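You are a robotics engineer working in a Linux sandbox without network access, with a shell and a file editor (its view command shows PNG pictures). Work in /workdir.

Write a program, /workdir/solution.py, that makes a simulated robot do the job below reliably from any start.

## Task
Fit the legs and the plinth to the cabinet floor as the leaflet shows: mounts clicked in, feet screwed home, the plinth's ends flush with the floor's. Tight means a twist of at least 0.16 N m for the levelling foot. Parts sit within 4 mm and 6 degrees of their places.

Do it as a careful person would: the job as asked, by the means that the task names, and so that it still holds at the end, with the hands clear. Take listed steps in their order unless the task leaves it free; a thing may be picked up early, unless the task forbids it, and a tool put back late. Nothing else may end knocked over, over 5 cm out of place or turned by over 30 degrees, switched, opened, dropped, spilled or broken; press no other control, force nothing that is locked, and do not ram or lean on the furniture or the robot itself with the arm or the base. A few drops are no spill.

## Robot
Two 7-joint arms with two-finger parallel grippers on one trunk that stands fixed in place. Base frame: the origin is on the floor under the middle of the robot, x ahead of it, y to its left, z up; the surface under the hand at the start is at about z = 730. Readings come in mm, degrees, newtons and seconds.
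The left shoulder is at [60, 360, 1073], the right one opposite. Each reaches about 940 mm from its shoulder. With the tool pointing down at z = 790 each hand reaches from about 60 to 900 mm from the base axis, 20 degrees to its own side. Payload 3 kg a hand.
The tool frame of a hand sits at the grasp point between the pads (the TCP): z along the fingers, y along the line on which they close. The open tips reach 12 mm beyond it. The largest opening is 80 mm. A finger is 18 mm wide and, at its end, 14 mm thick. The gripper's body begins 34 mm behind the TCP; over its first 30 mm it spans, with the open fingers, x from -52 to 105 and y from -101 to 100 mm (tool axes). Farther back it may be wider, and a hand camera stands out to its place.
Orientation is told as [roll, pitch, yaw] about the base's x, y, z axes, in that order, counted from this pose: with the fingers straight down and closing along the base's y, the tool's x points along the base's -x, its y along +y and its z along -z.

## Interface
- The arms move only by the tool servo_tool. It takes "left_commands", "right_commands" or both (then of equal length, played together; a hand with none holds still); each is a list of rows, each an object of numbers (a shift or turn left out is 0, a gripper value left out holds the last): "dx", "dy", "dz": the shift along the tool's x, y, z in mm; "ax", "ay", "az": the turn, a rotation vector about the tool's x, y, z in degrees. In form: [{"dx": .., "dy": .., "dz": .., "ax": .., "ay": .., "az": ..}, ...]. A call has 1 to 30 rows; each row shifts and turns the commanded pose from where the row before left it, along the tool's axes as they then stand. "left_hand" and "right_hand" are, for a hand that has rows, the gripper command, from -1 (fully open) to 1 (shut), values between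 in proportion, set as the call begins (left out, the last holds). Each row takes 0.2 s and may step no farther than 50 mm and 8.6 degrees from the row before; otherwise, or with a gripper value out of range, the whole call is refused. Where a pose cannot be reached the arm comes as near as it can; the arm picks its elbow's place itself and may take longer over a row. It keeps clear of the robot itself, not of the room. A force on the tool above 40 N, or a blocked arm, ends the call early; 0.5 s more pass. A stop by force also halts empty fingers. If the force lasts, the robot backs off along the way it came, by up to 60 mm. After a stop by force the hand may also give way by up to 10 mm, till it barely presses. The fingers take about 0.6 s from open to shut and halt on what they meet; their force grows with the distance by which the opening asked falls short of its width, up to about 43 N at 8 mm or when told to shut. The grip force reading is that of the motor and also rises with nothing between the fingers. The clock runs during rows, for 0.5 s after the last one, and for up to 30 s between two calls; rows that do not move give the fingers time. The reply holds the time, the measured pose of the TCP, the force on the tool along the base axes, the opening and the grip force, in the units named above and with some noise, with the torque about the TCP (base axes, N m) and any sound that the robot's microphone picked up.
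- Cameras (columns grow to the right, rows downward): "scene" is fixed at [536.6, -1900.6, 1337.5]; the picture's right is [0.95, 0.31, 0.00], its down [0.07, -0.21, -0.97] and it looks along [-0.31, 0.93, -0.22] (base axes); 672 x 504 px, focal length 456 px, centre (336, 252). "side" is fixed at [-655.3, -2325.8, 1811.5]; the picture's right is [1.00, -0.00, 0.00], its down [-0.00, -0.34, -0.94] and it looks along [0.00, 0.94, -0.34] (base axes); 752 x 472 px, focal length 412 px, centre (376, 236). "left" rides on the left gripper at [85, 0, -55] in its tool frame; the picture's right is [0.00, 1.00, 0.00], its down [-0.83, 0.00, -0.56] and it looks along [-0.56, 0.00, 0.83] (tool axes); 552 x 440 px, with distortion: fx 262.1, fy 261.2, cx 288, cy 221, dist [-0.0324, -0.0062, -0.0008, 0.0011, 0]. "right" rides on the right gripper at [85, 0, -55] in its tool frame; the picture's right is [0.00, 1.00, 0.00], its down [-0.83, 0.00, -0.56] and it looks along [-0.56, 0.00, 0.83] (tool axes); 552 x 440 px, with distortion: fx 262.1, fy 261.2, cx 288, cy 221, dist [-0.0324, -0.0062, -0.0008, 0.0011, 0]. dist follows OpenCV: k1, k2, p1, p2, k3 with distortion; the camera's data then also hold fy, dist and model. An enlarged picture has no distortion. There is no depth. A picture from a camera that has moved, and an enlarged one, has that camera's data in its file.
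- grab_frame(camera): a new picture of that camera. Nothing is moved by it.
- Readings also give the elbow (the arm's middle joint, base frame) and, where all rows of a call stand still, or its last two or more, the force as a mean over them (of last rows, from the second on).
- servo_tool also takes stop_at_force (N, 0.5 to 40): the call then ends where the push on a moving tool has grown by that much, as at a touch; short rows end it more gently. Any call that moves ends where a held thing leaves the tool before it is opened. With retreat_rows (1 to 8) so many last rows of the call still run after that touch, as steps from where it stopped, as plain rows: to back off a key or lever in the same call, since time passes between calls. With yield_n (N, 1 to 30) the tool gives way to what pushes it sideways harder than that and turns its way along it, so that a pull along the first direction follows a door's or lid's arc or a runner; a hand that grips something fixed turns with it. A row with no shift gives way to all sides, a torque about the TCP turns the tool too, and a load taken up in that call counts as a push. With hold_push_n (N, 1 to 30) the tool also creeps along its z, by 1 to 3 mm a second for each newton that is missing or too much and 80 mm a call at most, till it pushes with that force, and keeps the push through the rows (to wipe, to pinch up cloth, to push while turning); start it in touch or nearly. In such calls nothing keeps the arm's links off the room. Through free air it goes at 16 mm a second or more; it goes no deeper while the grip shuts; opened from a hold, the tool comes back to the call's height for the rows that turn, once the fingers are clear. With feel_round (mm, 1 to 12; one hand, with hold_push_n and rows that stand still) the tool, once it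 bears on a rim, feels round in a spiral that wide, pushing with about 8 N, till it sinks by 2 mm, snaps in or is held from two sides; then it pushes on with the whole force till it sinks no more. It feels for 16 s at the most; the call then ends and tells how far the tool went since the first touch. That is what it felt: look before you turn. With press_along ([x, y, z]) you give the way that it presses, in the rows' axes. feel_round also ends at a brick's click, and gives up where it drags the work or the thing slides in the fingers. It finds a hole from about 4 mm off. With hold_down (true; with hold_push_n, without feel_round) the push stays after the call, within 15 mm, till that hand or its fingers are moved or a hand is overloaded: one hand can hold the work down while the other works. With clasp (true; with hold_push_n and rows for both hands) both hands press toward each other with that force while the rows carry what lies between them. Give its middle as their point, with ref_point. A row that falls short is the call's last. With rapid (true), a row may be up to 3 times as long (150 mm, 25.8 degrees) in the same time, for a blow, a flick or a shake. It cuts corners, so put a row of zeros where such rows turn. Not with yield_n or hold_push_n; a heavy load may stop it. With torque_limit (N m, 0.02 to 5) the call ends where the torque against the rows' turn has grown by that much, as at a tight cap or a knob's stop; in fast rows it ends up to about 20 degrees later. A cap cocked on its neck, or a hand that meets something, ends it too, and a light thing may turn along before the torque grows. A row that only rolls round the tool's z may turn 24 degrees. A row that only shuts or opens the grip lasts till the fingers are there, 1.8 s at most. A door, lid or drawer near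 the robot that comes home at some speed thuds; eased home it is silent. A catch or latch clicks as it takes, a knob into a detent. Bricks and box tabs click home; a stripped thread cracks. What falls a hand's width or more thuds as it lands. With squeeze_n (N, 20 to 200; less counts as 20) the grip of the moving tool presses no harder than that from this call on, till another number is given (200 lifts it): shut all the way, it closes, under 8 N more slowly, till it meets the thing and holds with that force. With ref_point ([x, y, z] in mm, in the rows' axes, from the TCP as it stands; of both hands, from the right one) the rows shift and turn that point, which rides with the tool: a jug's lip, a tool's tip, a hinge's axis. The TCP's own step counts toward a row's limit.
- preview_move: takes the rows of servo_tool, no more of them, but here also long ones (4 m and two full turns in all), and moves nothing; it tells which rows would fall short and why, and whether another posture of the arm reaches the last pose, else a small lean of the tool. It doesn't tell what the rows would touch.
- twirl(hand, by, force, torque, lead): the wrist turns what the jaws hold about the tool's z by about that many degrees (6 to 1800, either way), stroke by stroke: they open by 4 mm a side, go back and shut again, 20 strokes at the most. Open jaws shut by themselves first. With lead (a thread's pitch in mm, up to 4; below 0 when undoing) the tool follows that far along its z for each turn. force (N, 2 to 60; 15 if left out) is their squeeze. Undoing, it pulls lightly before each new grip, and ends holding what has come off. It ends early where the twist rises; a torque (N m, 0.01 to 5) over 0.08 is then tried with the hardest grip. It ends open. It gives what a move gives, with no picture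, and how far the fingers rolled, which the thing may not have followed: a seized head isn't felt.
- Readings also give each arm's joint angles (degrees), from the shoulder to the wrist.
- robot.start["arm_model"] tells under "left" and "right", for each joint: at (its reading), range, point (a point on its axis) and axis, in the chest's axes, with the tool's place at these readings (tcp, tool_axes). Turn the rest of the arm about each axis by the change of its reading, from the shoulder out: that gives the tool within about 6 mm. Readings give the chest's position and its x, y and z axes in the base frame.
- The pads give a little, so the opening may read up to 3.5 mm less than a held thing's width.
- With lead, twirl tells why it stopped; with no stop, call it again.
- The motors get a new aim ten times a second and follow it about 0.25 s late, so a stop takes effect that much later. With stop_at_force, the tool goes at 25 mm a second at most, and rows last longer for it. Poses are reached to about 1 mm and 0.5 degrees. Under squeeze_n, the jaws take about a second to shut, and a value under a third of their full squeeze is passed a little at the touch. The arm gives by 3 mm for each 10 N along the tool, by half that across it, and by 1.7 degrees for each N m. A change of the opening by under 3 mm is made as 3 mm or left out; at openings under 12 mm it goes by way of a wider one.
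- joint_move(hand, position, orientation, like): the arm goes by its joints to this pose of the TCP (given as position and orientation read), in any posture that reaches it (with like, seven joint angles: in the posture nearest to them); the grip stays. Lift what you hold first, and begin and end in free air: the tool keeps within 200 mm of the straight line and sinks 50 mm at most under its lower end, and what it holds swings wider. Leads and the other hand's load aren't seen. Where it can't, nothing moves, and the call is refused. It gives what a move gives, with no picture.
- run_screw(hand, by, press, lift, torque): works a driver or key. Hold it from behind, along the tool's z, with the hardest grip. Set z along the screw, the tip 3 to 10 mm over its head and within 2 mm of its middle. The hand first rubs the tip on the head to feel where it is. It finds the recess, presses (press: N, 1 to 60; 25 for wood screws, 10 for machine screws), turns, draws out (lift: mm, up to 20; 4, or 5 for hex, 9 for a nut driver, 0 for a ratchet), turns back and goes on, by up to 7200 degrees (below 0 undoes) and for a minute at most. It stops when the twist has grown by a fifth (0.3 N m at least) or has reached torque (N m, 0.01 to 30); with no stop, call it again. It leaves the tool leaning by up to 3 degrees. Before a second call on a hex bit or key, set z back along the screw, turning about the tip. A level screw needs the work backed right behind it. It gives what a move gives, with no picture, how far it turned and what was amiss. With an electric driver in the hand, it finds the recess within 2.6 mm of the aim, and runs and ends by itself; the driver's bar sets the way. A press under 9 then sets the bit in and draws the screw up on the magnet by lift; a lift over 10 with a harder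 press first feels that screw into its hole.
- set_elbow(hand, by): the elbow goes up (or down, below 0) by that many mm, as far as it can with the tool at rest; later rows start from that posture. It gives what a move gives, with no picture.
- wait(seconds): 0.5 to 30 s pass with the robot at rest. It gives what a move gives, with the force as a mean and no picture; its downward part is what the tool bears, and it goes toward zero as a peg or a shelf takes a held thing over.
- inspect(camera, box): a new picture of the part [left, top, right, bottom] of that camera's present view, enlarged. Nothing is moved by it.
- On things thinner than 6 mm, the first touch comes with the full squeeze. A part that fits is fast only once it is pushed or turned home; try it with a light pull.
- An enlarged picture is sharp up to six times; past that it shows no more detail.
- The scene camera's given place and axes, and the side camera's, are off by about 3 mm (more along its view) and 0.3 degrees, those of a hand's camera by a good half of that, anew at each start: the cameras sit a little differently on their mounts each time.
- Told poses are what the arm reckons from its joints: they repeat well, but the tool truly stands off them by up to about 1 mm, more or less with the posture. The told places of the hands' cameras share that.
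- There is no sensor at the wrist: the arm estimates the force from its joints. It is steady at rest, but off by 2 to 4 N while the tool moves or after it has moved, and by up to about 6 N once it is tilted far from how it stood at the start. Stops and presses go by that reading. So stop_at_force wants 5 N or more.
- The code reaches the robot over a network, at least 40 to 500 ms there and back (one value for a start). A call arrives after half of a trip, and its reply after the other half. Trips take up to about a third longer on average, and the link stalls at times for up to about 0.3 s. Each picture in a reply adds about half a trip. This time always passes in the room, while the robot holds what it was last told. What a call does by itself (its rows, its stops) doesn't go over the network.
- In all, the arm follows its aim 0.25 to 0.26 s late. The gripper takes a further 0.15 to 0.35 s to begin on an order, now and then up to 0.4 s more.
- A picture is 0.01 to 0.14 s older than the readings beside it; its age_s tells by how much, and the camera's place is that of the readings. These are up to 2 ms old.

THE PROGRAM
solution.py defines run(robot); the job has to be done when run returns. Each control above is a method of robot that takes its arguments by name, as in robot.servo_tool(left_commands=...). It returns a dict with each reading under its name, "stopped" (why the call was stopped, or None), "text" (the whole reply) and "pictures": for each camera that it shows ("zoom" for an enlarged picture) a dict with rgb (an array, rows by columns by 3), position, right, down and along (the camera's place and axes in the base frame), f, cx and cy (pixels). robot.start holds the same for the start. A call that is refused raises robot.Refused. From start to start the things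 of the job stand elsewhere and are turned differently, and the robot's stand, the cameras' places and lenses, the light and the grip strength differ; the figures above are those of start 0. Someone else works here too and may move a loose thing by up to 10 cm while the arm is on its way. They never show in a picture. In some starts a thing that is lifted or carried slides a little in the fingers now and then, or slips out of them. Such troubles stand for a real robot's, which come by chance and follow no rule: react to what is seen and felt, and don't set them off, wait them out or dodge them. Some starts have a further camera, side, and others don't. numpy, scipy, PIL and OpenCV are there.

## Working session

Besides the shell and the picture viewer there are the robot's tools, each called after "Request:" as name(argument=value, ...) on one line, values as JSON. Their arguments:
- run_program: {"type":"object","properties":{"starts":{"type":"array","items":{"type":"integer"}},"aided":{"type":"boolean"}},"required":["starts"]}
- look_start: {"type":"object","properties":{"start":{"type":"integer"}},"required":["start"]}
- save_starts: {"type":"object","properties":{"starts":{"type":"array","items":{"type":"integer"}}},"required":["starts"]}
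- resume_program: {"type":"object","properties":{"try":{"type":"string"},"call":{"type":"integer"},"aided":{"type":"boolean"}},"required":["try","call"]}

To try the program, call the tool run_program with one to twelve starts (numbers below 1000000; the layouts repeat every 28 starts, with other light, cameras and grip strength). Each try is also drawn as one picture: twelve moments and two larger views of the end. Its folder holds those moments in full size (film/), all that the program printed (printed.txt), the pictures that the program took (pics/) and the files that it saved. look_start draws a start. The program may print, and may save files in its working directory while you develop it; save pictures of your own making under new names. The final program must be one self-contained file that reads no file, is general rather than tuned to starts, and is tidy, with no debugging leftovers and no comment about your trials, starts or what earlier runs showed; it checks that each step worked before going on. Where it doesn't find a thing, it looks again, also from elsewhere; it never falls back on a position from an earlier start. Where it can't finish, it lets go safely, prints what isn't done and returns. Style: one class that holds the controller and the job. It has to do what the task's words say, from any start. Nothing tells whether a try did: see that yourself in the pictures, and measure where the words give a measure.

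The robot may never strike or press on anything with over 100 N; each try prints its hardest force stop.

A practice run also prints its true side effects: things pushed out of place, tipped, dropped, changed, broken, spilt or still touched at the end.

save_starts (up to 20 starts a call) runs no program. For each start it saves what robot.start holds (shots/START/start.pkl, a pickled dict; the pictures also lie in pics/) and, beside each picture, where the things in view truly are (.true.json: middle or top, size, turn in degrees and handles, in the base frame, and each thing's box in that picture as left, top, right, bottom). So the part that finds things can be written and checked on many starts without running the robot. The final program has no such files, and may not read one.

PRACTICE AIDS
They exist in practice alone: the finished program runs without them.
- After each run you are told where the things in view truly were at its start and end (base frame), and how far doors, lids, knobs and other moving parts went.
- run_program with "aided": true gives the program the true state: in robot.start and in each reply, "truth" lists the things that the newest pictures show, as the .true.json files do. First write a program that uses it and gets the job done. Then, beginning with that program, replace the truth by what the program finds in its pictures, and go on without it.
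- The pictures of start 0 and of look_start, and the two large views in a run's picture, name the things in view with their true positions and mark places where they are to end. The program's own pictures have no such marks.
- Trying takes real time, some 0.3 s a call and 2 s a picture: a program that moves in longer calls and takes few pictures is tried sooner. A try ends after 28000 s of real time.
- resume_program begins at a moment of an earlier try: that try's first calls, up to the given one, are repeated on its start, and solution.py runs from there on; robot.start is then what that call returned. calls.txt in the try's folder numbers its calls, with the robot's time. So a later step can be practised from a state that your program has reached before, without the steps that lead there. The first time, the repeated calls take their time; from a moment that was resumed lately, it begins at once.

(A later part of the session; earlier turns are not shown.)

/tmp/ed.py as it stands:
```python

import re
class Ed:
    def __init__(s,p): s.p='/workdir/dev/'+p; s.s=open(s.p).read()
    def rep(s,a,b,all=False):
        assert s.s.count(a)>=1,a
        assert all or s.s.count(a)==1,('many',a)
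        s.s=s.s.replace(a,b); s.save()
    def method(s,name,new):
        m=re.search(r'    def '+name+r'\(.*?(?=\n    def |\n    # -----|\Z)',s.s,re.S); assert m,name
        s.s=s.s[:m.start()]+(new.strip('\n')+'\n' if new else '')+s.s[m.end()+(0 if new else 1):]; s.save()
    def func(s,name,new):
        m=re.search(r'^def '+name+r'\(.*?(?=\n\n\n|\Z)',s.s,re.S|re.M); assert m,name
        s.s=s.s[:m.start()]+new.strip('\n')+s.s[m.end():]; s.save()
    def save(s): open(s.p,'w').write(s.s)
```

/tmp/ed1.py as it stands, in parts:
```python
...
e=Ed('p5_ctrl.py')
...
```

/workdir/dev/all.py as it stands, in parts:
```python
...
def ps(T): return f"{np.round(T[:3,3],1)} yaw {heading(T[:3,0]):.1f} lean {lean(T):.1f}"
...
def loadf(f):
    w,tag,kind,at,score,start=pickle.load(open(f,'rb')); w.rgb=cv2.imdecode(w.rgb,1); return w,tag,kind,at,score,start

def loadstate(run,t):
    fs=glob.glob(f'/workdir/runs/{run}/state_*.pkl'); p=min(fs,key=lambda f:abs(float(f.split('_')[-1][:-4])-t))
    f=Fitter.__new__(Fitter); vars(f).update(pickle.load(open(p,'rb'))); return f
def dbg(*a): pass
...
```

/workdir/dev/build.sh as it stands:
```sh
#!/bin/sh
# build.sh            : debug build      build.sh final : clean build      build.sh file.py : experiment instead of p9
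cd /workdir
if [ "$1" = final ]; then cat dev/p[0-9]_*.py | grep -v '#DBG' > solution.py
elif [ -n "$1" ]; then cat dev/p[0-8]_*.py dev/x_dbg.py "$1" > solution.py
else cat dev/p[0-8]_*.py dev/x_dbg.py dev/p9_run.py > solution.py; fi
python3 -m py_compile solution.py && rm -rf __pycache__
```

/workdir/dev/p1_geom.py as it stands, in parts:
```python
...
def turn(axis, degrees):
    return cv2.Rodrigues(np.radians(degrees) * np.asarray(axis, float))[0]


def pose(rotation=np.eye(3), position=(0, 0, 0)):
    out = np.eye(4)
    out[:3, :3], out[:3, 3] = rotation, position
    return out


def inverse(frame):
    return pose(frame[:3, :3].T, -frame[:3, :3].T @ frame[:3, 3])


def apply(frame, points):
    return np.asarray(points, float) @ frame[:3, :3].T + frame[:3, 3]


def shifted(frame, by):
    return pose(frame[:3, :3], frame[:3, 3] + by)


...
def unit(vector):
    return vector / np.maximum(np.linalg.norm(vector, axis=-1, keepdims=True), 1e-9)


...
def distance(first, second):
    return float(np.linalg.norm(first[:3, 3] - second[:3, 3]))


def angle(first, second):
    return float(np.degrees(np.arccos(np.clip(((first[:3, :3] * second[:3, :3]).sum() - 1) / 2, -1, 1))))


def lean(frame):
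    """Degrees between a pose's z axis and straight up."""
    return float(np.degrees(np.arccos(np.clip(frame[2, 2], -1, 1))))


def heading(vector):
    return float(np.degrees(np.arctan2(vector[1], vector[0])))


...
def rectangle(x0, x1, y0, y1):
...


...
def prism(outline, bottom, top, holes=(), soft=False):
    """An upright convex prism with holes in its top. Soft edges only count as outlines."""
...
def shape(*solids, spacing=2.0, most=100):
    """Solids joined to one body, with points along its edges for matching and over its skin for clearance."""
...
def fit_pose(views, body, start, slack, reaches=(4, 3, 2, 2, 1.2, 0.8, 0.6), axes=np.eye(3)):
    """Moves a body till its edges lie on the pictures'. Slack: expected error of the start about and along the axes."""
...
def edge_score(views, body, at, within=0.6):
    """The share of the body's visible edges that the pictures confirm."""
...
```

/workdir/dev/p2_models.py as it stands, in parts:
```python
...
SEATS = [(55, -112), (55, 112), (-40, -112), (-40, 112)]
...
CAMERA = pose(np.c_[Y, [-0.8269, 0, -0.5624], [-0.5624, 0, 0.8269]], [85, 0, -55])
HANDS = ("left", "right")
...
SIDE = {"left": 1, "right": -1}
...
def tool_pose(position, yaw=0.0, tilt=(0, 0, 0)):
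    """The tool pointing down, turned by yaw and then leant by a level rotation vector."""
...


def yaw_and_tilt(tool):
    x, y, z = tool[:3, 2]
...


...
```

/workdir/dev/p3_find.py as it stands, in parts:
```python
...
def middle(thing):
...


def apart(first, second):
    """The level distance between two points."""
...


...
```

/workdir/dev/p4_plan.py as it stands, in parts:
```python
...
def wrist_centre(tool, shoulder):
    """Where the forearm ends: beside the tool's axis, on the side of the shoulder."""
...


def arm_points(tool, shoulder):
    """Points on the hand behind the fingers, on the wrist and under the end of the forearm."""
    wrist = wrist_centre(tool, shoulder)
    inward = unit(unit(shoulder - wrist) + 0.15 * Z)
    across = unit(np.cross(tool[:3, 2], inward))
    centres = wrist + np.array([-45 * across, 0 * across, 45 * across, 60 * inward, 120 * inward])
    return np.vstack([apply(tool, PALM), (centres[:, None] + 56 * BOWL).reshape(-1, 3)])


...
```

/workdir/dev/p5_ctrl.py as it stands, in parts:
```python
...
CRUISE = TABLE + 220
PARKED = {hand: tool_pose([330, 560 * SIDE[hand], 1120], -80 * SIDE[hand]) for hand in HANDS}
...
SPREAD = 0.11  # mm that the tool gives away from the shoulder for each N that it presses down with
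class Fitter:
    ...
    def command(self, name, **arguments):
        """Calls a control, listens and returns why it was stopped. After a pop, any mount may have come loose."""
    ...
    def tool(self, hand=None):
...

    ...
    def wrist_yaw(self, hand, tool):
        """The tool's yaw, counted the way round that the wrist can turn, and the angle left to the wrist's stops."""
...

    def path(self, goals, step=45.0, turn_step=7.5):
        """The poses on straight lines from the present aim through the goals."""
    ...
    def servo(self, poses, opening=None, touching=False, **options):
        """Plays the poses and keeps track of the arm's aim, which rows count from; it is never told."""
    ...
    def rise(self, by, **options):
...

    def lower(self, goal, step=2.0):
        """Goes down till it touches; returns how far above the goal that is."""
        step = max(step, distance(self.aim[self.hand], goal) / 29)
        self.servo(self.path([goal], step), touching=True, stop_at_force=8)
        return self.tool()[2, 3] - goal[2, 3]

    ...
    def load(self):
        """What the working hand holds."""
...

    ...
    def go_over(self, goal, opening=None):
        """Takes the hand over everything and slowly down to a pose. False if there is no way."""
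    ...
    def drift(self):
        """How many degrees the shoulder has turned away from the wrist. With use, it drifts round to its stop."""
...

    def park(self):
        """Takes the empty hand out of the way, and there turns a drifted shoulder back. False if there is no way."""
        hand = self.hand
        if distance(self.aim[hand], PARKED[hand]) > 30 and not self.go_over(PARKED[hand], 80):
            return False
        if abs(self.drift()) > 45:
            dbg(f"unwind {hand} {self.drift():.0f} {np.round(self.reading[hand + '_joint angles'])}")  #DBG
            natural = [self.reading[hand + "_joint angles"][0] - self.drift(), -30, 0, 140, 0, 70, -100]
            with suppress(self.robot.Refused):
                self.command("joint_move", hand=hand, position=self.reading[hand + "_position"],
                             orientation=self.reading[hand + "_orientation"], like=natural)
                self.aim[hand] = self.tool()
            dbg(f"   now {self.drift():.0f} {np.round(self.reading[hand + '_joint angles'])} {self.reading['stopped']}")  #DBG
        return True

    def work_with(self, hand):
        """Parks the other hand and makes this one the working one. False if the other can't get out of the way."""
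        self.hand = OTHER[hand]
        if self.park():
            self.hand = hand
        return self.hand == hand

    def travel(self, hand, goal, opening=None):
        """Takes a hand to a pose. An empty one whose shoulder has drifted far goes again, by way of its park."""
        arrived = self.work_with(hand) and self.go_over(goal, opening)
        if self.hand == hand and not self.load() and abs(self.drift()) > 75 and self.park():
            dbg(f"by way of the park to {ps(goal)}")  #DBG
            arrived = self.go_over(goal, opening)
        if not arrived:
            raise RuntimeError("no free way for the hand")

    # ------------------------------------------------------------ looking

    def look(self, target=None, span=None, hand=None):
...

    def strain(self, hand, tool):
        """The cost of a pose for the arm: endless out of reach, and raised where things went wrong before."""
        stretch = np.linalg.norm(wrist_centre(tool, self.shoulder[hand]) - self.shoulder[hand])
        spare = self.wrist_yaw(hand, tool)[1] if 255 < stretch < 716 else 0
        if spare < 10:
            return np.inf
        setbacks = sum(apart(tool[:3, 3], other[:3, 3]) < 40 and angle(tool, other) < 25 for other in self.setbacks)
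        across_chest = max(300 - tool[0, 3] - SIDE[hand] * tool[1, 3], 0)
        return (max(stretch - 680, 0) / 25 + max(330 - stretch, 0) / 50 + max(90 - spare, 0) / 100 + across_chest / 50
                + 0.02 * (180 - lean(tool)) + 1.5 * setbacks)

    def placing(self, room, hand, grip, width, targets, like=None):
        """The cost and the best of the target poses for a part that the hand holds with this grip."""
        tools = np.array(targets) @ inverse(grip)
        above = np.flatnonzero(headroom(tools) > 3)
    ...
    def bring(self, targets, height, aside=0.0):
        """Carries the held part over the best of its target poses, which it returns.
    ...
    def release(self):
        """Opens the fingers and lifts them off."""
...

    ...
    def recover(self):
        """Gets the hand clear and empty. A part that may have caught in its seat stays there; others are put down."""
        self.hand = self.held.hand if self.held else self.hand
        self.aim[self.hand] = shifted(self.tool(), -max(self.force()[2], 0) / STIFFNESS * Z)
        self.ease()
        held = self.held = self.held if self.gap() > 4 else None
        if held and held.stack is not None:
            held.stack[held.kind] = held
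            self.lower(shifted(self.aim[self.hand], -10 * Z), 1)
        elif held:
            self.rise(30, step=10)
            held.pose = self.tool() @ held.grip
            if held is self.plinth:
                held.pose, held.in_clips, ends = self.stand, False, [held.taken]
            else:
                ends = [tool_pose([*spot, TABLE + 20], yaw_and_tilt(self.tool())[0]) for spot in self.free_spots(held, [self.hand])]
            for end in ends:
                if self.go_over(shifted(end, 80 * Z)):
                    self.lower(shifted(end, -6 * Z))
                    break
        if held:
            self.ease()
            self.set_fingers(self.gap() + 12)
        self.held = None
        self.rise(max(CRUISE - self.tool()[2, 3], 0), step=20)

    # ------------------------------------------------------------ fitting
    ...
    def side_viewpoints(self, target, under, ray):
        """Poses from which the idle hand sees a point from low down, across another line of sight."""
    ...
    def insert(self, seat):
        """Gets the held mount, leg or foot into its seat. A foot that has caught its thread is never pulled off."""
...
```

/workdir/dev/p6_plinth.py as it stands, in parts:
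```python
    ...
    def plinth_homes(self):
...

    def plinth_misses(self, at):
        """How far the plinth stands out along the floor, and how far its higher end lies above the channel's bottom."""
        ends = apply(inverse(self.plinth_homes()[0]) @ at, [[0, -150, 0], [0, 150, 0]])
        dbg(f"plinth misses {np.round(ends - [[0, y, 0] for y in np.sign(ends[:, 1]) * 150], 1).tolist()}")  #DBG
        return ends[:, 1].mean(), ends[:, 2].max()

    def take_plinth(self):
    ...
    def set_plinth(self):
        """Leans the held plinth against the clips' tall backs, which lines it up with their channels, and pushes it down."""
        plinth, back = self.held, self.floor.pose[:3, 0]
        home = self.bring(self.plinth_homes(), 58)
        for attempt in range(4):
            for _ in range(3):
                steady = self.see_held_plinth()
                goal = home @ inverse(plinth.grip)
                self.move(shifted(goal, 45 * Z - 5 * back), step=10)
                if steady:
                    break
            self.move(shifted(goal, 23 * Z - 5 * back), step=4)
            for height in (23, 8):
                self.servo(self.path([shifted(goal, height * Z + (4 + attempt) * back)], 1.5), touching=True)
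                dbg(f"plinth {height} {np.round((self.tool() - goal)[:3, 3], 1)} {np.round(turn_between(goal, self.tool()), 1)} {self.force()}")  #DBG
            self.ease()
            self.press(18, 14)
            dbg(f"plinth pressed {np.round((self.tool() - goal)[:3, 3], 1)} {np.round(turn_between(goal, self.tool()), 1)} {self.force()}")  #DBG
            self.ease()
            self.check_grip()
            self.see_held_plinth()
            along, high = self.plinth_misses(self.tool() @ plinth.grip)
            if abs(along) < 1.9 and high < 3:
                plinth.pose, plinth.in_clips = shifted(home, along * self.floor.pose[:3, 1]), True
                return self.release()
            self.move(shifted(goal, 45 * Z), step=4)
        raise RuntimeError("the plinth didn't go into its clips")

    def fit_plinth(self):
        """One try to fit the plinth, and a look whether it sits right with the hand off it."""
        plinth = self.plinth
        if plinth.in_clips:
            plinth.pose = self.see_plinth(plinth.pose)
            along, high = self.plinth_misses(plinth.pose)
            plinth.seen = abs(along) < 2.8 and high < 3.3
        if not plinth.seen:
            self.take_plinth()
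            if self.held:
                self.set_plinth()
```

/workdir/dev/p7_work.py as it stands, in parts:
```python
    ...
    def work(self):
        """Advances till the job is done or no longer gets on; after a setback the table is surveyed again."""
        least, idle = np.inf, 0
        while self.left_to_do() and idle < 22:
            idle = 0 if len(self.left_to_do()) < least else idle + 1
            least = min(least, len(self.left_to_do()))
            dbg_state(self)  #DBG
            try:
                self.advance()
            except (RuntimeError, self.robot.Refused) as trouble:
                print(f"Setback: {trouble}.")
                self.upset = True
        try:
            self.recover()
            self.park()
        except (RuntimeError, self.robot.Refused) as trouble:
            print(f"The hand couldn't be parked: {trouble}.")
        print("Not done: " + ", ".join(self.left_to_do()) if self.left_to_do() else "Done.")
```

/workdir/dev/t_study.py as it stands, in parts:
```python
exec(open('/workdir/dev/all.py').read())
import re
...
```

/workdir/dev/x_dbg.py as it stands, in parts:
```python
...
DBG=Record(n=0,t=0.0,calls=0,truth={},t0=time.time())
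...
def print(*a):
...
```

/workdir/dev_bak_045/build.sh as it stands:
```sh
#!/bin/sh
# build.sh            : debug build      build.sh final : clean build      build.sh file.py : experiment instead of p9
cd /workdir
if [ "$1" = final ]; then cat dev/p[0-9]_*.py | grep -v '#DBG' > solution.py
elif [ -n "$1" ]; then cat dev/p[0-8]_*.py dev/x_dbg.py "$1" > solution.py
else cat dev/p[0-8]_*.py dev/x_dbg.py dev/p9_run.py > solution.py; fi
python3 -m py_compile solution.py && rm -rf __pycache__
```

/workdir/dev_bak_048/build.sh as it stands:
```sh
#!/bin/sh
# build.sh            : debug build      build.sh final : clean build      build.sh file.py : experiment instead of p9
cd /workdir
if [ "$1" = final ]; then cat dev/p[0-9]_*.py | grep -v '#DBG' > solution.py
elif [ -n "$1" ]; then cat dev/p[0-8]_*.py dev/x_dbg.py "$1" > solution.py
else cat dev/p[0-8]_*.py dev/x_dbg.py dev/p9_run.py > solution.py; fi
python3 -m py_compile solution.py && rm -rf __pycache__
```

View /tmp/m.png

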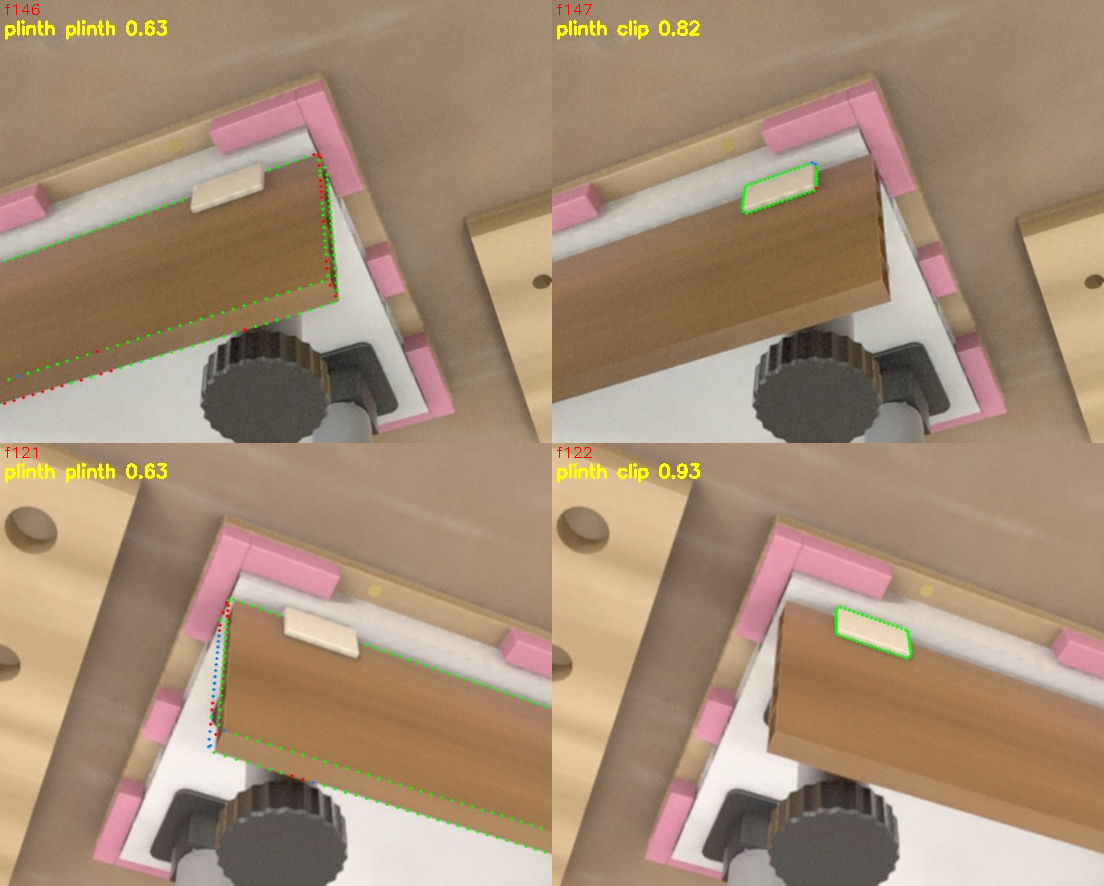

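```bash
cd /workdir && ls runs/048_start40/pics | tail -4; grep -n "def best_fit" -A22 dev/p3_find.py; f=$(ls runs/048_start40/pics/*true* 2>/dev/null | tail -1); [ -n "$f" ] && head -c 400 $f
```

```text
632_left.json
632_left.png
633_zoom.json
633_zoom.png
285:def best_fit(views, kind, starts, slack, axes=np.eye(3), enough=0.85, tries=8):
286-    """The best pose, and its score, that the fits give from where these starts match the last of the pictures."""
287-    body, best = SHAPES[kind], (starts[0], 0.0)
288-    for start in slides(views[-1], body, starts, axes * np.square(slack[3:]) @ axes.T)[:tries]:
289-        at = fit_pose(views, body, start, slack, (3, 2, 2, 1.2, 1.2, 0.8, 0.6), axes)
290-        best = max(best, (at, edge_score(views, body, at)), key=lambda fit: fit[1])
291-        if best[1] > enough:
292-            break
293-    return best
```

```bash
cd /workdir && cat > /tmp/t3.py <<'P'
exec(open('/workdir/dev/all.py').read())
truth={47:0,54:0,55:1,49:0,30:1,31:2,34:2,35:1,40:3,42:0,48:2}
def ends(w):
    s=prism(rectangle(-5,5,-150,150),0,85); s.edges=[e for e in s.edges if abs(e[0][1]-e[1][1])<1]
    return shape(s,spacing=1.5)
ENDS=ends(0); ims=[]
for s,t in truth.items():
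    fs=sorted(glob.glob(f'runs/048_start{s}/f[0-9]*.pkl'))
    v,_,_,at,sc,exp=loadf(fs[-2]); v2,_,_,seen,sure,clip=loadf(fs[-1])
    f=loadstate(f'048_start{s}',9999); home=f.plinth_homes()[0]
    ys=np.arange(-5,5.1,0.5); prof=[edge_score([v],ENDS,shifted(at,y*Y),0.4) for y in ys]
    b=shifted(at,ys[np.argmax(prof)]*Y); b=fit_pose([v],ENDS,b,[0.02,0.02,0.02,0.02,3,0.02],(1.2,0.8,0.6,0.6))
    al=lambda a:(inverse(home)@shifted(a,(clip-seen)[:3,3]))[1,3]
    print(s,'truth',t,'old %.1f new %.1f'%(al(at),al(b)),'viewer y %+.0f'%(v.pose[1,3]-home[1,3]),'x %.0f'%(v.pose[0,3]-home[0,3]),'score %.2f'%edge_score([v],ENDS,b,0.4),' '.join('%2d'%(100*p) for p in prof))
P
python3 /tmp/t3.py
```

```text
47 truth 0 old -1.7 new 1.1 viewer y -202 x -175 score 0.56  9 11 12 12 10 13 12 12 17 22 41 22 17 41 28 42 41  8 16 38 14
54 truth 0 old 0.7 new 0.1 viewer y -203 x -176 score 0.52 11 14 18 25 40 28 14 16 33 50 47 29 11 13 21 35 11 13  5  4  6
55 truth 1 old 0.6 new -0.5 viewer y +220 x -218 score 0.51 11 15 21 34 33 18 16 41 45 29 45 23 17 41 40 16 13 14 14 17 13
49 truth 0 old 0.9 new 0.9 viewer y +203 x -175 score 0.60 11 13  8 15 15 22 39 20 12 22 63 32 45 29 19 29 46 20 14 15 17
30 truth 1 old 1.4 new 1.3 viewer y -203 x -175 score 0.54 14 17 14 21 40 26 18 15 27 49 51 34 13 12 17 32 14 14  5  3  2
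31 truth 2 old 1.3 new 1.3 viewer y +219 x -216 score 0.63  2  2  3 17 18 10 35 21  7 21 62 27 28 40 21 19 39 27  9  8 12
34 truth 2 old 0.8 new 0.8 viewer y +220 x -217 score 0.75  7  7  5 21 29 10 36 26 10 20 74 29 33 39 21 23 40 22 12 12 13
35 truth 1 old 1.4 new 1.5 viewer y +203 x -177 score 0.49 11  9  8  8  8 16 40 21  9 19 49 38 42 20 15 37 30 14 17 13 13
40 truth 3 old 1.2 new 1.2 viewer y +203 x -175 score 0.64 10  9 11 10 20 13 28 34 15 18 63 29 37 30 13 31 35 10 12 15 11
42 truth 0 old 0.2 new 0.2 viewer y +220 x -216 score 0.48  2  2  2  3  4 10 33 24  7 15 47 21 30 37 20 19 42 28 11 10 10
48 truth 2 old 2.3 new 2.0 viewer y +203 x -176 score 0.48  4  4  4 14 17 17 32 15 15 43 42 32 42 22 20 34 21 12 12  9 11
```

```bash
cd /workdir && python3 - <<'P'
import sys
sys.path.insert(0,'/workdir/dev')
from ed import Ed
e=Ed('p6_plinth.py')
e.method('plinth_misses','''
    def plinth_misses(self, at):
        """How far the plinth stands out along the floor, and how far it lies above the channels' bottoms."""
        dbg(f"plinth misses {np.round(apply(inverse(self.plinth_homes()[0]), at[:3, 3]), 1).tolist()} lean {lean(at):.1f}")  #DBG
        return apply(inverse(self.plinth_homes()[0]), at[:3, 3])[1:]
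''')
e.rep('''        plinth, back = self.held, self.floor.pose[:3, 0]
        home = self.bring(self.plinth_homes(), 58)
''','''        plinth, (back, lengthwise) = self.held, self.floor.pose[:3, :2].T
        home, aside = self.bring(self.plinth_homes(), 58), 8 * SPREAD * SIDE[self.hand]
''')
e.rep("goal = home @ inverse(plinth.grip)","goal = shifted(home, aside * lengthwise) @ inverse(plinth.grip)")
e.rep("if abs(along) < 1.9 and high < 3:","if abs(along) < 1.4 + 0.3 * attempt and high < 2.2 + 0.2 * attempt:")
e.rep("shifted(home, along * self.floor.pose[:3, 1]), True","shifted(home, along * lengthwise), True")
e.rep('''                return self.release()
''','''                return self.release()
            aside -= 0.5 * along
''')
e.rep("abs(along) < 2.8 and high < 3.3","abs(along) < 2.8 and high < 3")

e=Ed('p5_ctrl.py')
e.method('park','''
    def park(self):
        """Takes the empty hand out of the way. False if it can't get there.

        If the shoulder has drifted, or no straight way is left, the arm goes by its joints into its natural posture.
        """
        hand, place = self.hand, PARKED[self.hand][:3, 3]
        parked = distance(self.aim[hand], PARKED[hand]) < 30 or self.go_over(PARKED[hand], 80)
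        if not parked:
            self.climb(place[2])
        if not parked or abs(self.drift()) > 22:
            dbg(f"unwind {hand} {parked} {self.drift():.0f} {np.round(self.reading[hand + '_joint angles'])}")  #DBG
            natural = [-SIDE[hand] * heading(place - self.shoulder[hand]), -40, 0, 148, 0, 72, -110]
            with suppress(self.robot.Refused):
                self.command("joint_move", hand=hand, position=place.tolist(),
                             orientation=[0, 0, yaw_and_tilt(PARKED[hand])[0]], like=natural)
                self.aim[hand] = self.tool()
            dbg(f"   now {self.drift():.0f} {np.round(self.reading[hand + '_joint angles'])} {self.reading['stopped']}")  #DBG
        return distance(self.tool(), PARKED[hand]) < 30
''')
e.method('travel','''
    def travel(self, hand, goal, opening=None):
        """Takes a hand to a pose. An empty one that finds no way, or drifts far on it, goes again by way of its park."""
        far = min(distance(self.aim[hand], goal), distance(self.aim[hand], PARKED[hand])) > 100
        arrived = self.work_with(hand) and self.go_over(goal, opening)
        if self.hand == hand and not self.load() and (not arrived or far and abs(self.drift()) > 75) and self.park():
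            dbg(f"by way of the park to {ps(goal)}")  #DBG
            arrived = self.go_over(goal, opening)
        if not arrived:
            raise RuntimeError("no free way for the hand")
''')
e.rep('''    def lower(self, goal, step=2.0):''','''    def climb(self, height):
        """Goes straight up to a height, or as near to it as the arm can."""
        self.servo(self.path([shifted(self.aim[self.hand], max(height - self.tool()[2, 3], 0) * Z)], 20)[:31])

    def lower(self, goal, step=2.0):''')
e.rep("        self.rise(max(CRUISE - self.tool()[2, 3], 0), step=20)\n","        self.climb(CRUISE)\n")
e.method('strain','''
    def strain(self, hand, tool):
        """The cost of a pose for the arm: endless out of reach, and raised where things went wrong before."""
        reach = wrist_centre(tool, self.shoulder[hand]) - self.shoulder[hand]
        stretch = np.linalg.norm(reach)
        spare = self.wrist_yaw(hand, tool)[1] if 255 < stretch < 716 and np.hypot(*reach[:2]) > 222 else 0
        bend = spare and wrist_bend(tool, reach)
        if spare < 10 or bend > 30:
            return np.inf
        setbacks = sum(apart(tool[:3, 3], other[:3, 3]) < 40 and angle(tool, other) < 25 for other in self.setbacks)
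        across_chest = max(300 - tool[0, 3] - SIDE[hand] * tool[1, 3], 0)
        return (max(stretch - 680, 0) / 25 + max(330 - stretch, 0) / 50 + max(90 - spare, 0) / 100 + across_chest / 50
                + max(bend - 12, 0) / 8 + 0.02 * (180 - lean(tool)) + 1.5 * setbacks)
''')
Ed('p4_plan.py').rep('''def arm_points(''','''def wrist_bend(tool, reach):
    """How many degrees the tool points above the line of the forearm, with the elbow up and the wrist at that reach."""
    stretch = np.linalg.norm(reach)
    dip = np.degrees(np.arccos((393 ** 2 + stretch ** 2 - 327 ** 2) / (2 * 393 * stretch))) + 12
    above = turn(unit(np.array([-reach[1], reach[0], 0])), dip - 90) @ reach / stretch
    return np.degrees(np.arcsin(above @ tool[:3, 2]))


def arm_points(''')
Ed('p7_work.py').rep("idle < 22","idle < 30")
P
dev/build.sh; cat > /tmp/t4.py <<'P'
exec(open('/workdir/dev/all.py').read())
import __main__
wb=wrist_bend
for run in ('048_start28','048_start54','048_start47','048_start40','045_start50','045_start53','045_start46','045_start37'):
    f=loadstate(run,9999); out=[]
    for seat in range(4):
      for hand in HANDS:
        rim=apply(f.floor.pose,(*SEATS[seat],24))
        if apart(rim,f.shoulder[hand])>785: continue
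        f.hand=hand; f.loose=[]; f.fitted=[{} for _ in SEATS]; f.plinth.pose=f.stand; f.held=None
        n=[]
        for w in (lambda t,r:0,wb):
            wrist_bend=w; c=[]
            for yaw in (0,90,-90):
                T=tool_pose(rim+10*Z,yaw); f.tool=lambda hand=None:T
                c.append(len(list(f.side_viewpoints(rim,f.floor,(T@CAMERA)[:3,2]))))
            n.append(c)
        out.append(f"{seat}{hand[0]}:"+'/'.join(f"{a}>{b}" if a!=b else str(a) for a,b in zip(*n)))
    print(np.round(middle(f.floor)[:2]),' '.join(out))
P
python3 /tmp/t4.py
```

```text
[583. 149.] 0l:31>30/14>10/14>10 0r:30>29/10>6/10>6 1l:30>27/18>16/18>16 2l:30>29/11/11 2r:29/7/7 3l:36>32/18>16/18>16
[588.  51.] 0l:31>30/10>6/10>6 0r:33>31/18>14/18>14 1l:34>32/18>14/18>14 1r:29/4/4 2l:28/7/7 2r:32>30/14>11/14>11 3l:38>35/20>17/20>17 3r:30/8/8
[638. -49.] 0r:30>28/18>14/18>14 1l:31>29/18>14/18>14 1r:29>27/14>10/14>10 2l:31/2/2 2r:36>32/18>14/18>14 3l:35>32/15>12/15>12 3r:31/5/5
[584. -48.] 0l:32/4/4 0r:34>32/18>14/18>14 1l:36>34/18>14/18>14 1r:28>27/9>5/9>5 2l:29/8/8 2r:38>35/20>17/20>17 3l:32>31/14>12/14>12 3r:28/7/7
[638. -50.] 0r:30>28/18>14/18>14 1l:31>29/18>14/18>14 1r:28>26/14>10/14>10 2l:31/2/2 2r:35>31/18>14/18>14 3l:34>31/15>12/15>12 3r:31/5/5
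[ 586. -150.] 0r:30>28/18>16/18>16 1l:34>33/11>7/11>7 1r:28>27/14>10/14>10 2r:36>32/18>16/18>16 3l:29/6/6 3r:30>29/11/11
[637.  52.] 0l:29>27/14>10/14>10 0r:31>29/18>13/18>13 1l:30>28/18>14/18>14 2l:30/5/5 2r:35>32/14>11/14>11 3l:36>32/18>14/18>14 3r:32/4/4
[584. -50.] 0l:32/4/4 0r:33>31/18>14/18>14 1l:36>34/17>14/17>14 1r:28>27/9>5/9>5 2l:30/8/8 2r:37>34/20>17/20>17 3l:32>31/13>11/13>11 3r:28/7/7
```

```bash
cd /workdir && cat dev/p3_find.py; dev/build.sh final; awk 'length>120' solution.py | wc -l; awk 'length>130' solution.py | wc -l; wc solution.py
```

```text
# ---------------------------------------------------------------- finding things

CELL, LAYER = 2.0, 4.0
GRID_X, GRID_Y = np.arange(-60, 1360, CELL), np.arange(-1040, 1040, CELL)


def cells(points):
    """Row and column of the grid under each point."""
    index = np.round((np.atleast_2d(points)[:, :2] - [GRID_X[0], GRID_Y[0]]) / CELL).astype(int)
    return tuple(index.clip(0, [len(GRID_X) - 1, len(GRID_Y) - 1]).T)


def zone(centre, x0, x1, y0, y1):
    """The cells of the grid, short of its borders, within a rectangle that is counted from a centre."""
    x, y = GRID_X[:, None] - centre[0], GRID_Y - centre[1]
    return (x > x0) & (x < x1) & (y > y0) & (y < y1) & (np.abs(GRID_X[:, None] - 650) < 470) & (np.abs(GRID_Y) < 780)


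def footprint(corners, grow=0):
    """The cells of the grid under a convex body."""
    out = np.zeros((len(GRID_X), len(GRID_Y)), np.uint8)
    outline = cv2.convexHull(np.int32(np.c_[cells(corners)[::-1]]))
    cv2.fillConvexPoly(out, outline, 1)
    cv2.polylines(out, [outline], True, 1, 1 + grow)
    return out > 0


def sighted(kind, at, score):
    """A thing as it is first seen."""
    return Record(kind=kind, pose=at, score=score, pegs_known=False, studied=False, moves=0)


def placed(things):
    return [(SHAPES[thing.kind], thing.pose) for thing in things]


def corners(thing):
    return apply(thing.pose, SHAPES[thing.kind].corners)


def middle(thing):
    return apply(thing.pose, SHAPES[thing.kind].middle)


def apart(first, second):
    """The level distance between two points."""
    return float(np.hypot(first[0] - second[0], first[1] - second[1]))


def resting(kind, rotation, spot, level):
    """The pose of a thing that lies turned like this with its middle over a spot."""
    body = SHAPES[kind]
    return pose(rotation, np.r_[spot[:2] - (rotation @ body.middle)[:2], level - (body.corners @ rotation[2]).min()])


def uprighted(kind, at):
    """A pose that leans only by the error of its fit, set straight."""
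    if lean(at) > 5:
        return at
    rotation, centre = turn(Z, heading(at[:3, 0])), SHAPES[kind].middle
    return pose(rotation, apply(at, centre) - rotation @ centre)


def silhouette(view, bodies, grow=0):
    """The pixels that these bodies cover."""
    covered = np.zeros(view.size[::-1], np.uint8)
    for body, at in bodies:
        for solid in body.solids:
            outline = cv2.convexHull(np.int32(8 * project(view, apply(at, solid.corners))))
            cv2.fillConvexPoly(covered, outline, 1, shift=3)
    return cv2.dilate(covered, np.ones((2 * grow + 1,) * 2)) if grow else covered


def clear_pixels(view, bodies):
    """How much each pixel counts: nothing where the hand or these bodies are, little where it looks aslant."""
    clear = cv2.erode(1 - silhouette(view, view.blockers + bodies), np.ones((7, 7)), borderValue=0)
    pixels = np.dstack([*np.meshgrid(*map(np.arange, view.size)), np.ones(clear.shape)])
    steepness = -unit(pixels @ np.linalg.inv(view.lens).T) @ view.pose[2, :3]
    return np.float32(clear * np.clip((steepness - 0.55) / 0.3, 0, 1))


def laid_flat(view, image, box, height):
    """An image drawn onto a level plane, over a box (two slices) of the grid."""
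    xs, ys = GRID_X[box[0]], GRID_Y[box[1]]
    plane = np.c_[CELL * Y, CELL * X, [xs[0], ys[0], height] - view.pose[:3, 3]]
    return cv2.warpPerspective(image, view.lens @ view.pose[:3, :3].T @ plane, (len(ys), len(xs)),
                               flags=cv2.INTER_LINEAR | cv2.WARP_INVERSE_MAP)


def edge_layers(views, covers):
    """A function that gives, for each level plane above the table, the edges on which the views agree there."""
    images = [(view, np.log(view.rgb.astype(np.float32) + 14), clear_pixels(view, covers)) for view in views]

    @lru_cache(maxsize=None)
    def layer(index):
        total = np.zeros((3, len(GRID_X), len(GRID_Y)), np.float32)
        for view, image, clear in images:
            (top, bottom), (left, right) = cells(view.pose[:3, 3] + [[-640], [640]])
            box = np.s_[top:bottom + 1, left:right + 1]
            flat, weight = (laid_flat(view, item, box, TABLE + index * LAYER) for item in (image, clear))
            total[(slice(None), *box)] += *edge_marks(flat, 0.15) * weight, weight
        return total[:2] / (total[2] + 0.2)

    return layer


def match_from_above(layer, kind, at, box):
    """How well a thing's edges, as seen from above, are there when it is shifted to each cell of a box."""
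    body, up = SHAPES[kind], at[2, :3]
    facing, other = (normals @ up > 0.03 for normals in (body.faces, body.others))
    index = np.flatnonzero(np.where(body.outline_only, facing ^ other, facing | other)
                           & (np.abs(body.tangents @ up) < 0.86) & (apply(at, body.points)[:, 2] < TABLE + 120))
    index = index[~hidden(body.solids, body.points[index], 1e5 * up)][::2]
    points, tangents = apply(at, body.points[index]), body.tangents[index] @ at[:3, :3].T
    doubled = 2 * np.arctan2(tangents[:, 1], tangents[:, 0])
    marks = np.c_[np.cos(doubled), np.sin(doubled)]
    marks -= marks.mean(0) * (1 if kind in NEEDED else 0.5)
    marks = np.float32(marks / np.sqrt(len(marks) * np.square(marks).sum()))
    rows, columns = box
    total = np.zeros((rows.stop - rows.start, columns.stop - columns.start), np.float32)
    for (i, j, k), mark in zip(np.round((points - TABLE * Z) / [CELL, CELL, LAYER]).astype(int), marks):
        window = layer(k)[:, rows.start + i:rows.stop + i, columns.start + j:columns.stop + j]
        total += mark[0] * window[0] + mark[1] * window[1]
    return total


def candidates(layer, kind, area, level, count, rests=None):
    """The best few places and poses for a kind of thing that rests on a level within an area of the grid."""
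    box = ndimage.find_objects(area.astype(int))[0]
    best, chosen, poses = np.zeros(area[box].shape, np.float32), np.zeros(area[box].shape, int), []
    for rotation, period, step, weight in RESTS[kind][:rests]:
        for yaw in np.arange(0, period, step):
            poses.append(resting(kind, turn(Z, yaw) @ rotation, np.zeros(2), level))
            score = weight * match_from_above(layer, kind, poses[-1], box) * area[box]
            chosen[score > best] = len(poses) - 1
            best = np.maximum(best, score)
    peaks = np.argwhere((best == ndimage.maximum_filter(best, 25)) & (best > 0.1))
    things = [sighted(kind, shifted(poses[chosen[i, j]], [GRID_X[box[0]][i], GRID_Y[box[1]][j], 0]), best[i, j])
              for i, j in peaks]
    return sorted(things, key=lambda thing: -thing.score)[:count]


def find_fixture(layer, views, kind, area, level):
    """The one thing of a large kind within an area, or None."""
    things = candidates(layer, kind, area, level, 4)
    slack, reaches = [0.01, 0.01, 1, 2, 2, 0.3], (4, 3, 3)
    if kind == "stand":
        things = [sighted(kind, thing.pose @ pose(position=(across, along, 0)), thing.score)
                  for thing in things[:2] for across in range(-20, 21, 4) for along in (-8, 0, 8)]
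    if kind == "leaflet":
        slack, reaches = [1, 6, 3, 15, 25, 2], (24, 16, 12, 8, 6, 4, 3)
    for thing in things:
        thing.pose = fit_pose(views, SHAPES[kind], thing.pose, slack, reaches)
        thing.score *= edge_score(views, SHAPES[kind], thing.pose)
    return max((thing for thing in things if thing.score > 0.08), key=lambda thing: thing.score, default=None)


def thinned(things, rivals):
    """The things, best first, that have no more than so many better ones at their place."""
    kept = []
    for thing in sorted(things, key=lambda thing: -thing.score):
        if sum(apart(middle(thing), middle(other)) < 34 for other in kept) <= rivals:
            kept.append(thing)
    return kept


def find_parts(views, wanted, grounds, covers, doubts):
    """What may be the wanted parts, likeliest first. Grounds: area, level and how many ways to lie. Doubts: false finds."""
    layer = edge_layers(views, covers)
    found = [thing for kind in wanted for area, level, rests in grounds
             for thing in candidates(layer, kind, area, level, 12, rests)]
    for thing in found:
        thing.score *= 0.8 ** sum(kind == thing.kind and apart(spot, middle(thing)) < 15 for kind, spot in doubts)
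    things = thinned(found, 1)[:2 * sum(wanted.values()) + 14]
    for thing in things:
        at = fit_pose(views, SHAPES[thing.kind], thing.pose, [1, 1, 8, 3, 3, 1], (5, 4, 3, 3))
        thing.pose = uprighted(thing.kind, at)
        thing.score *= np.sqrt(edge_score(views, SHAPES[thing.kind], at))
    winners = thinned(things, 0)
    for thing in things:
        thing.score = thing.score if any(thing is winner for winner in winners) else min(0.85 * thing.score, 0.16)
    return [thing for thing in thinned(things, 1) if thing.score > 0.07]


def emptied(view, things):
    """A view with these parts painted out."""
    rgb = cv2.inpaint(view.rgb, silhouette(view, placed(things), 6), 3, cv2.INPAINT_TELEA)
    return Record(rgb=rgb, pose=view.pose, lens=view.lens, blurred={})


def novelty(view, empty):
    """For each pixel, from -1 to 1, how surely it shows something that a view from the same place didn't."""
    marks = np.c_[square(200) + view.pose[:2, 3], np.full(4, FLOOR_TOP)]
    warp = cv2.getPerspectiveTransform(*(np.float32(project(each, marks)) for each in (empty, view)))
    change = log_image(view) - cv2.warpPerspective(log_image(empty), warp, view.size, borderMode=cv2.BORDER_REPLICATE)
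    change -= np.median(change, (0, 1))
    darker = -change.mean(2)
    tint = np.linalg.norm(change + darker[..., None], axis=2)
    sure = cv2.morphologyEx(np.maximum(tint / 0.11, darker / 0.45), cv2.MORPH_OPEN, np.ones((3, 3)))
    return np.clip(3 * sure - 3, -1, 1)


def shows_as_new(views, thing):
    """Whether the views show something new over most of a part's silhouette."""
    news = np.concatenate([view.news[silhouette(view, placed([thing])) > 0] for view in views])
    return news.sum() > 0.3 * np.abs(news).sum() + 50


def new_spots(views, area):
    """The few points above an area of the grid that most of the views show as new."""
    box, heights = ndimage.find_objects(area.astype(int))[0], TABLE + np.arange(12, 110, 8)
    layers = [sum(laid_flat(view, view.news, box, z) for view in views)
              / (sum(laid_flat(view, np.abs(view.news), box, z) for view in views) + 0.7) * area[box] for z in heights]
    sure = ndimage.uniform_filter(np.array(layers), (2, 9, 9))
    peaks = np.argwhere((sure == ndimage.maximum_filter(sure, (2 * len(heights), 25, 25))) & (sure > 0.15))
    peaks = sorted(peaks, key=lambda peak: -sure[tuple(peak)])[:4]
    return [np.array([GRID_X[box[0]][i], GRID_Y[box[1]][j], heights[k]]) for k, i, j in peaks]


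def any_turns(kind):
    """Turns of a part that are spread evenly over all the ways that it may lie."""
    count, period = 200, RESTS[kind][0][1]
    leans = np.degrees(np.arccos(np.linspace(1, -1, count)))
    return [turn(Z, 137.5 * index) @ turn(Y, leans[index]) @ turn(Z, spin)
            for index in range(count) for spin in np.arange(0, period, 360 if kind == "foot" else 22.5)]


def patch_round(view, image, spot):
    """A view's image round a spot in pixels of 1.7 mm, and a smaller view in which to draw stencils to slide over it."""
    zoom = apply(inverse(view.pose), spot)[2] / view.lens[1, 1] / 1.7
    warp = np.c_[zoom * np.eye(3)[:, :2], [*(36 - zoom * project(view, spot)[0]), 1]]
    image = cv2.warpAffine(image, warp[:2] + [0, 0, 32], (136, 136), borderMode=cv2.BORDER_REPLICATE)
    return Record(image=image, pose=view.pose, lens=warp @ view.lens, size=np.array([72, 72]), blockers=[])


def any_poses(patches, kind, spot, stencil):
    """A part near a spot in all its turns, best first by how well its stencils match the patches, with these merits."""
    body, places, found = SHAPES[kind], spot + np.mgrid[-33:34:2.2, -33:34:2.2, -24:25:4].reshape(3, -1).T, []
    shifts = [np.int32(np.round(project(patch, places)) - 4).clip(0, 64) @ [1, 65] for patch in patches]
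    likely = np.exp(-np.square((places - spot) / 70).sum(1))
    for rotation in any_turns(kind):
        at = pose(rotation, spot - rotation @ body.middle)
        merit = likely * sum(cv2.matchTemplate(patch.image, stencil(patch, body, at), cv2.TM_CCORR).ravel()[shift]
                             for patch, shift in zip(patches, shifts))
        merit[places[:, 2] - spot[2] + apply(at, body.corners)[:, 2].min() < TABLE - 7] = -np.inf
        found.append((shifted(at, places[merit.argmax()] - spot), merit.max()))
    return sorted(found, key=lambda each: -each[1])


def stray(views, kind, spot):
    """A part near a spot, turned any way, whose silhouettes best cover what is new in the views."""
    patches = sorted((patch_round(view, view.news, spot) for view in views),
                     key=lambda patch: -np.abs(patch.image[44:92, 44:92]).sum())[:4]
    return sighted(kind, *any_poses(patches, kind, spot, lambda patch, *body: np.float32(silhouette(patch, [body])))[0])


def drawn_edges(patch, body, at):
    image, (pixels, stencil) = np.zeros((*patch.size, 2), np.float32), edge_stencil(patch, body, at)
    np.add.at(image, tuple(np.int32(np.round(pixels)).T[::-1]), stencil.T)
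    return image


def free_fit(views, kind, spot, ground):
    """The pose of a part near a spot, turned any way and above the ground, that close views confirm best, and its score.

    The views disagree by a few mm, so each is scored after a small fit of its own.
    """
    body, fits = SHAPES[kind], []
    patches = [patch_round(view, log_image(view, 4), spot) for view in views]
    for patch in patches:
        patch.image = np.dstack(edge_marks(patch.image, 0.04))
    for start, _ in any_poses(patches, kind, spot, drawn_edges)[:30]:
        at = fit_pose(views, body, start, [15, 15, 15, 5, 5, 5], (7, 6, 5, 4, 4, 3, 3))
        own = [fit_pose([view], body, at, [4, 4, 4, 2, 2, 2], (3, 3, 2, 2, 1.2, 0.8)) for view in views]
        skin = apply(at, body.skin)
        buried = np.mean(skin[:, 2] < ground[cells(skin)] - 5)
        covered = np.mean([blocked(view, skin) for view in views])
        score = np.mean([edge_score([view], body, each) for view, each in zip(views, own)])
        fits.append((at, score - buried - 0.4 * covered ** 2))
    return max(fits, key=lambda fit: fit[1])


def best_fit(views, kind, starts, slack, axes=np.eye(3), enough=0.85, tries=8):
    """The best pose, and its score, that the fits give from where these starts match the last of the pictures."""
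    body, best = SHAPES[kind], (starts[0], 0.0)
    for start in slides(views[-1], body, starts, axes * np.square(slack[3:]) @ axes.T)[:tries]:
        at = fit_pose(views, body, start, slack, (3, 2, 2, 1.2, 1.2, 0.8, 0.6), axes)
        best = max(best, (at, edge_score(views, body, at)), key=lambda fit: fit[1])
        if best[1] > enough:
            break
    return best44
4
  2099  13968 113178 solution.py
```

```bash
cd /workdir && grep -n '.\{121,\}' dev/p[0-9]_*.py | grep -v '#DBG' | sed 's/^dev\/p\(.\)_[a-z]*.py/\1/'
```

```text
1:160:    lens = np.array([[picture["f"], 0, picture["cx"] - 0.5], [0, picture.get("fy", picture["f"]), picture["cy"] - 0.5], Z])
1:166:    return Record(rgb=rgb, pose=pose(axes, picture["position"]), lens=lens, size=np.array(size), blurred={}, blockers=[])
1:199:    xx, yy, xy = (cv2.GaussianBlur(cv2.transform(item, np.ones((1, 3))), (0, 0), 0.7) for item in (gx * gx, gy * gy, gx * gy))
1:271:    peak = offsets[2:-2][best] + step * (0.5 * (after - before) / np.maximum(2 * here - before - after, 1e-6)).clip(-1, 1)
3:170:    """What may be the wanted parts, likeliest first. Grounds: area, level and how many ways to lie. Doubts: false finds."""
3:231:    """A view's image round a spot in pixels of 1.7 mm, and a smaller view in which to draw stencils to slide over it."""
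3:266:    """The pose of a part near a spot, turned any way and above the ground, that close views confirm best, and its score.
4:18:    "mount": [(off * np.cross(Z, axis) + 1.5 * Z, axis, 52, 4 + abs(off) / 10) for axis in (X, Y) for off in (0, -16, 16)]
4:116:        lines = [unit(line + np.tan(np.radians(skew)) * other) for line in lines for other in others for skew in (-SKEW, SKEW)]
4:146:    points = np.vstack([finger_points(grasp.width + 2), finger_points(min(grasp.width + 14, 80)), PALM[PALM[:, 2] > -60]])
4:156:    return [[turn(axis, now - then) @ rotation for axis in axes] for then in LEANS[thing.kind] if then < now - 20] + [[rotation]]
4:167:    """The ways to move a part with shut fingers, as a cost, a start and a run: push it from behind or stroke its top."""
5:82:            count = int(max(distance(start, goal) / step, np.hypot(swing, np.linalg.norm(tilt1 - tilt0)) / turn_step)) + 1
5:88:        """The steps from pose to pose. They are taken to a tenth only, so each makes up for the rounding of the last."""
5:239:        """Takes a hand to a pose. An empty one that finds no way, or drifts far on it, goes again by way of its park."""
5:342:            view.news = np.where(screened, news.clip(0), news) * clear_pixels(view, placed(self.loose + self.assembly()))
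5:357:        """Fits a part's pose, whatever it is, in close pictures from two sides, or four. False if they don't show it."""
5:360:        blockers = placed(other for other in [self.plinth, self.fixtures[0]] + self.loose + self.assembly() if other is not thing)
5:394:        """Takes a clip or foot that has fallen onto its seat for fitted. It may have caught there and mustn't be pulled."""
5:419:        area = zone(middle(floor), -380, 385, -560, 560) & ~footprint(corners(leaflet), 10) & ~footprint(corners(floor), 30)
5:483:            tools = [pose(tipped @ turn(Z, heading(ahead) + spin), spot) @ inverse(held.grip) for spin in range(0, 360, 90)]
5:548:        costs = [self.strain(hand, tool) + (0 if like is None else 0.03 * angle(like, tool) + 0.02 * distance(like, tool))
5:578:            cost = grasp.cost + strain + 0.3 * (hand != self.hand) + (0 if like is None else 0.03 * angle(like, grasp.tool))
5:586:                    extra += self.placing(room, hand, inverse(tool) @ thing.pose, grasp.width, targets)[0] if targets else 0
5:598:        usable = zone(middle(self.floor), -325, 100, -510, 510) & (free > 45) & np.any([easy[hand] for hand in hands], 0)
5:752:        options = [(thing, hands) for thing in things] + [(thing, HANDS) for thing in things * (hands != HANDS) + neighbours]
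5:779:                ends = [tool_pose([*spot, TABLE + 20], yaw_and_tilt(self.tool())[0]) for spot in self.free_spots(held, [self.hand])]
5:834:                options.append((self.strain(other, tool) + 10 * covered + 3 * aslant + slope / 20 + away / 200 - inward, tool))
5:886:        """Whether the held part, on which the hand bears, has sunk into its seat, even if it has slid in the fingers."""
5:902:        self.move(*(shifted(held.pose @ inverse(held.grip), (FITS[held.kind].rim + height) * Z) for height in (16, 5)), step=10)
5:962:        """Lets go of the foot on its leg and stands the tool on its axis. Looks from opposite sides cancel the camera's errors."""
5:1063:            crowd = [other for other in self.loose if other.kind != kind and apart(middle(other), homes[0][:3, 3]) < 160]
5:1064:            if crowd and any(self.plan(thing, targets(thing), slant, room=self.room(crowd + [thing])) for thing in things):
5:1066:                return self.make_way(sorted(crowd, key=lambda other: apart(middle(other), homes[0][:3, 3]) - 5 * middle(other)[2]))
5:1076:        costs = {seat: self.placing(room, self.hand, thing.grip, thing.width, self.homes(kind, seat))[0] for seat in seats}
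5:1089:        """Fetches one leg or foot that the hands couldn't take once the legs stand in the way. False if there is none."""
5:1090:        later = [Record(kind=kind, pose=self.homes(kind, seat)[0]) for kind in ("leg", "foot") for seat in range(len(SEATS))]
5:1092:        plans = [(thing, self.plan(thing, [], FITS[thing.kind].slant, room=room)) for thing in self.loose if thing.moves < 2]
6:6:        return [pose(self.floor.pose[:3, :3], centre) @ pose(turn(Z, yaw), (-CHANNEL, 0, PLATE + 3.1)) for yaw in (0, 180)]
6:9:        """The plinth's pose at the clips, by how it stands to one of them in the idle hand's pictures from the front."""
6:17:        starts = [expected @ pivot @ pose(turn(X, swing)) @ inverse(pivot) for swing in (0, 1.5, -1.5, 3, -3, 5, -5, 8, -8, 12, -12)]
6:28:            close.blockers = hands + [(SHAPES["plinth"], at)] + placed(thing for thing in self.assembly() if thing.kind != "clip")
6:74:        """Leans the held plinth against the clips' tall backs, which lines it up with their channels, and pushes it down."""
7:17:        doubtful = [seat for seat, stack in enumerate(self.fitted) if not all(part.seen and part.fast for part in stack.values())]
```

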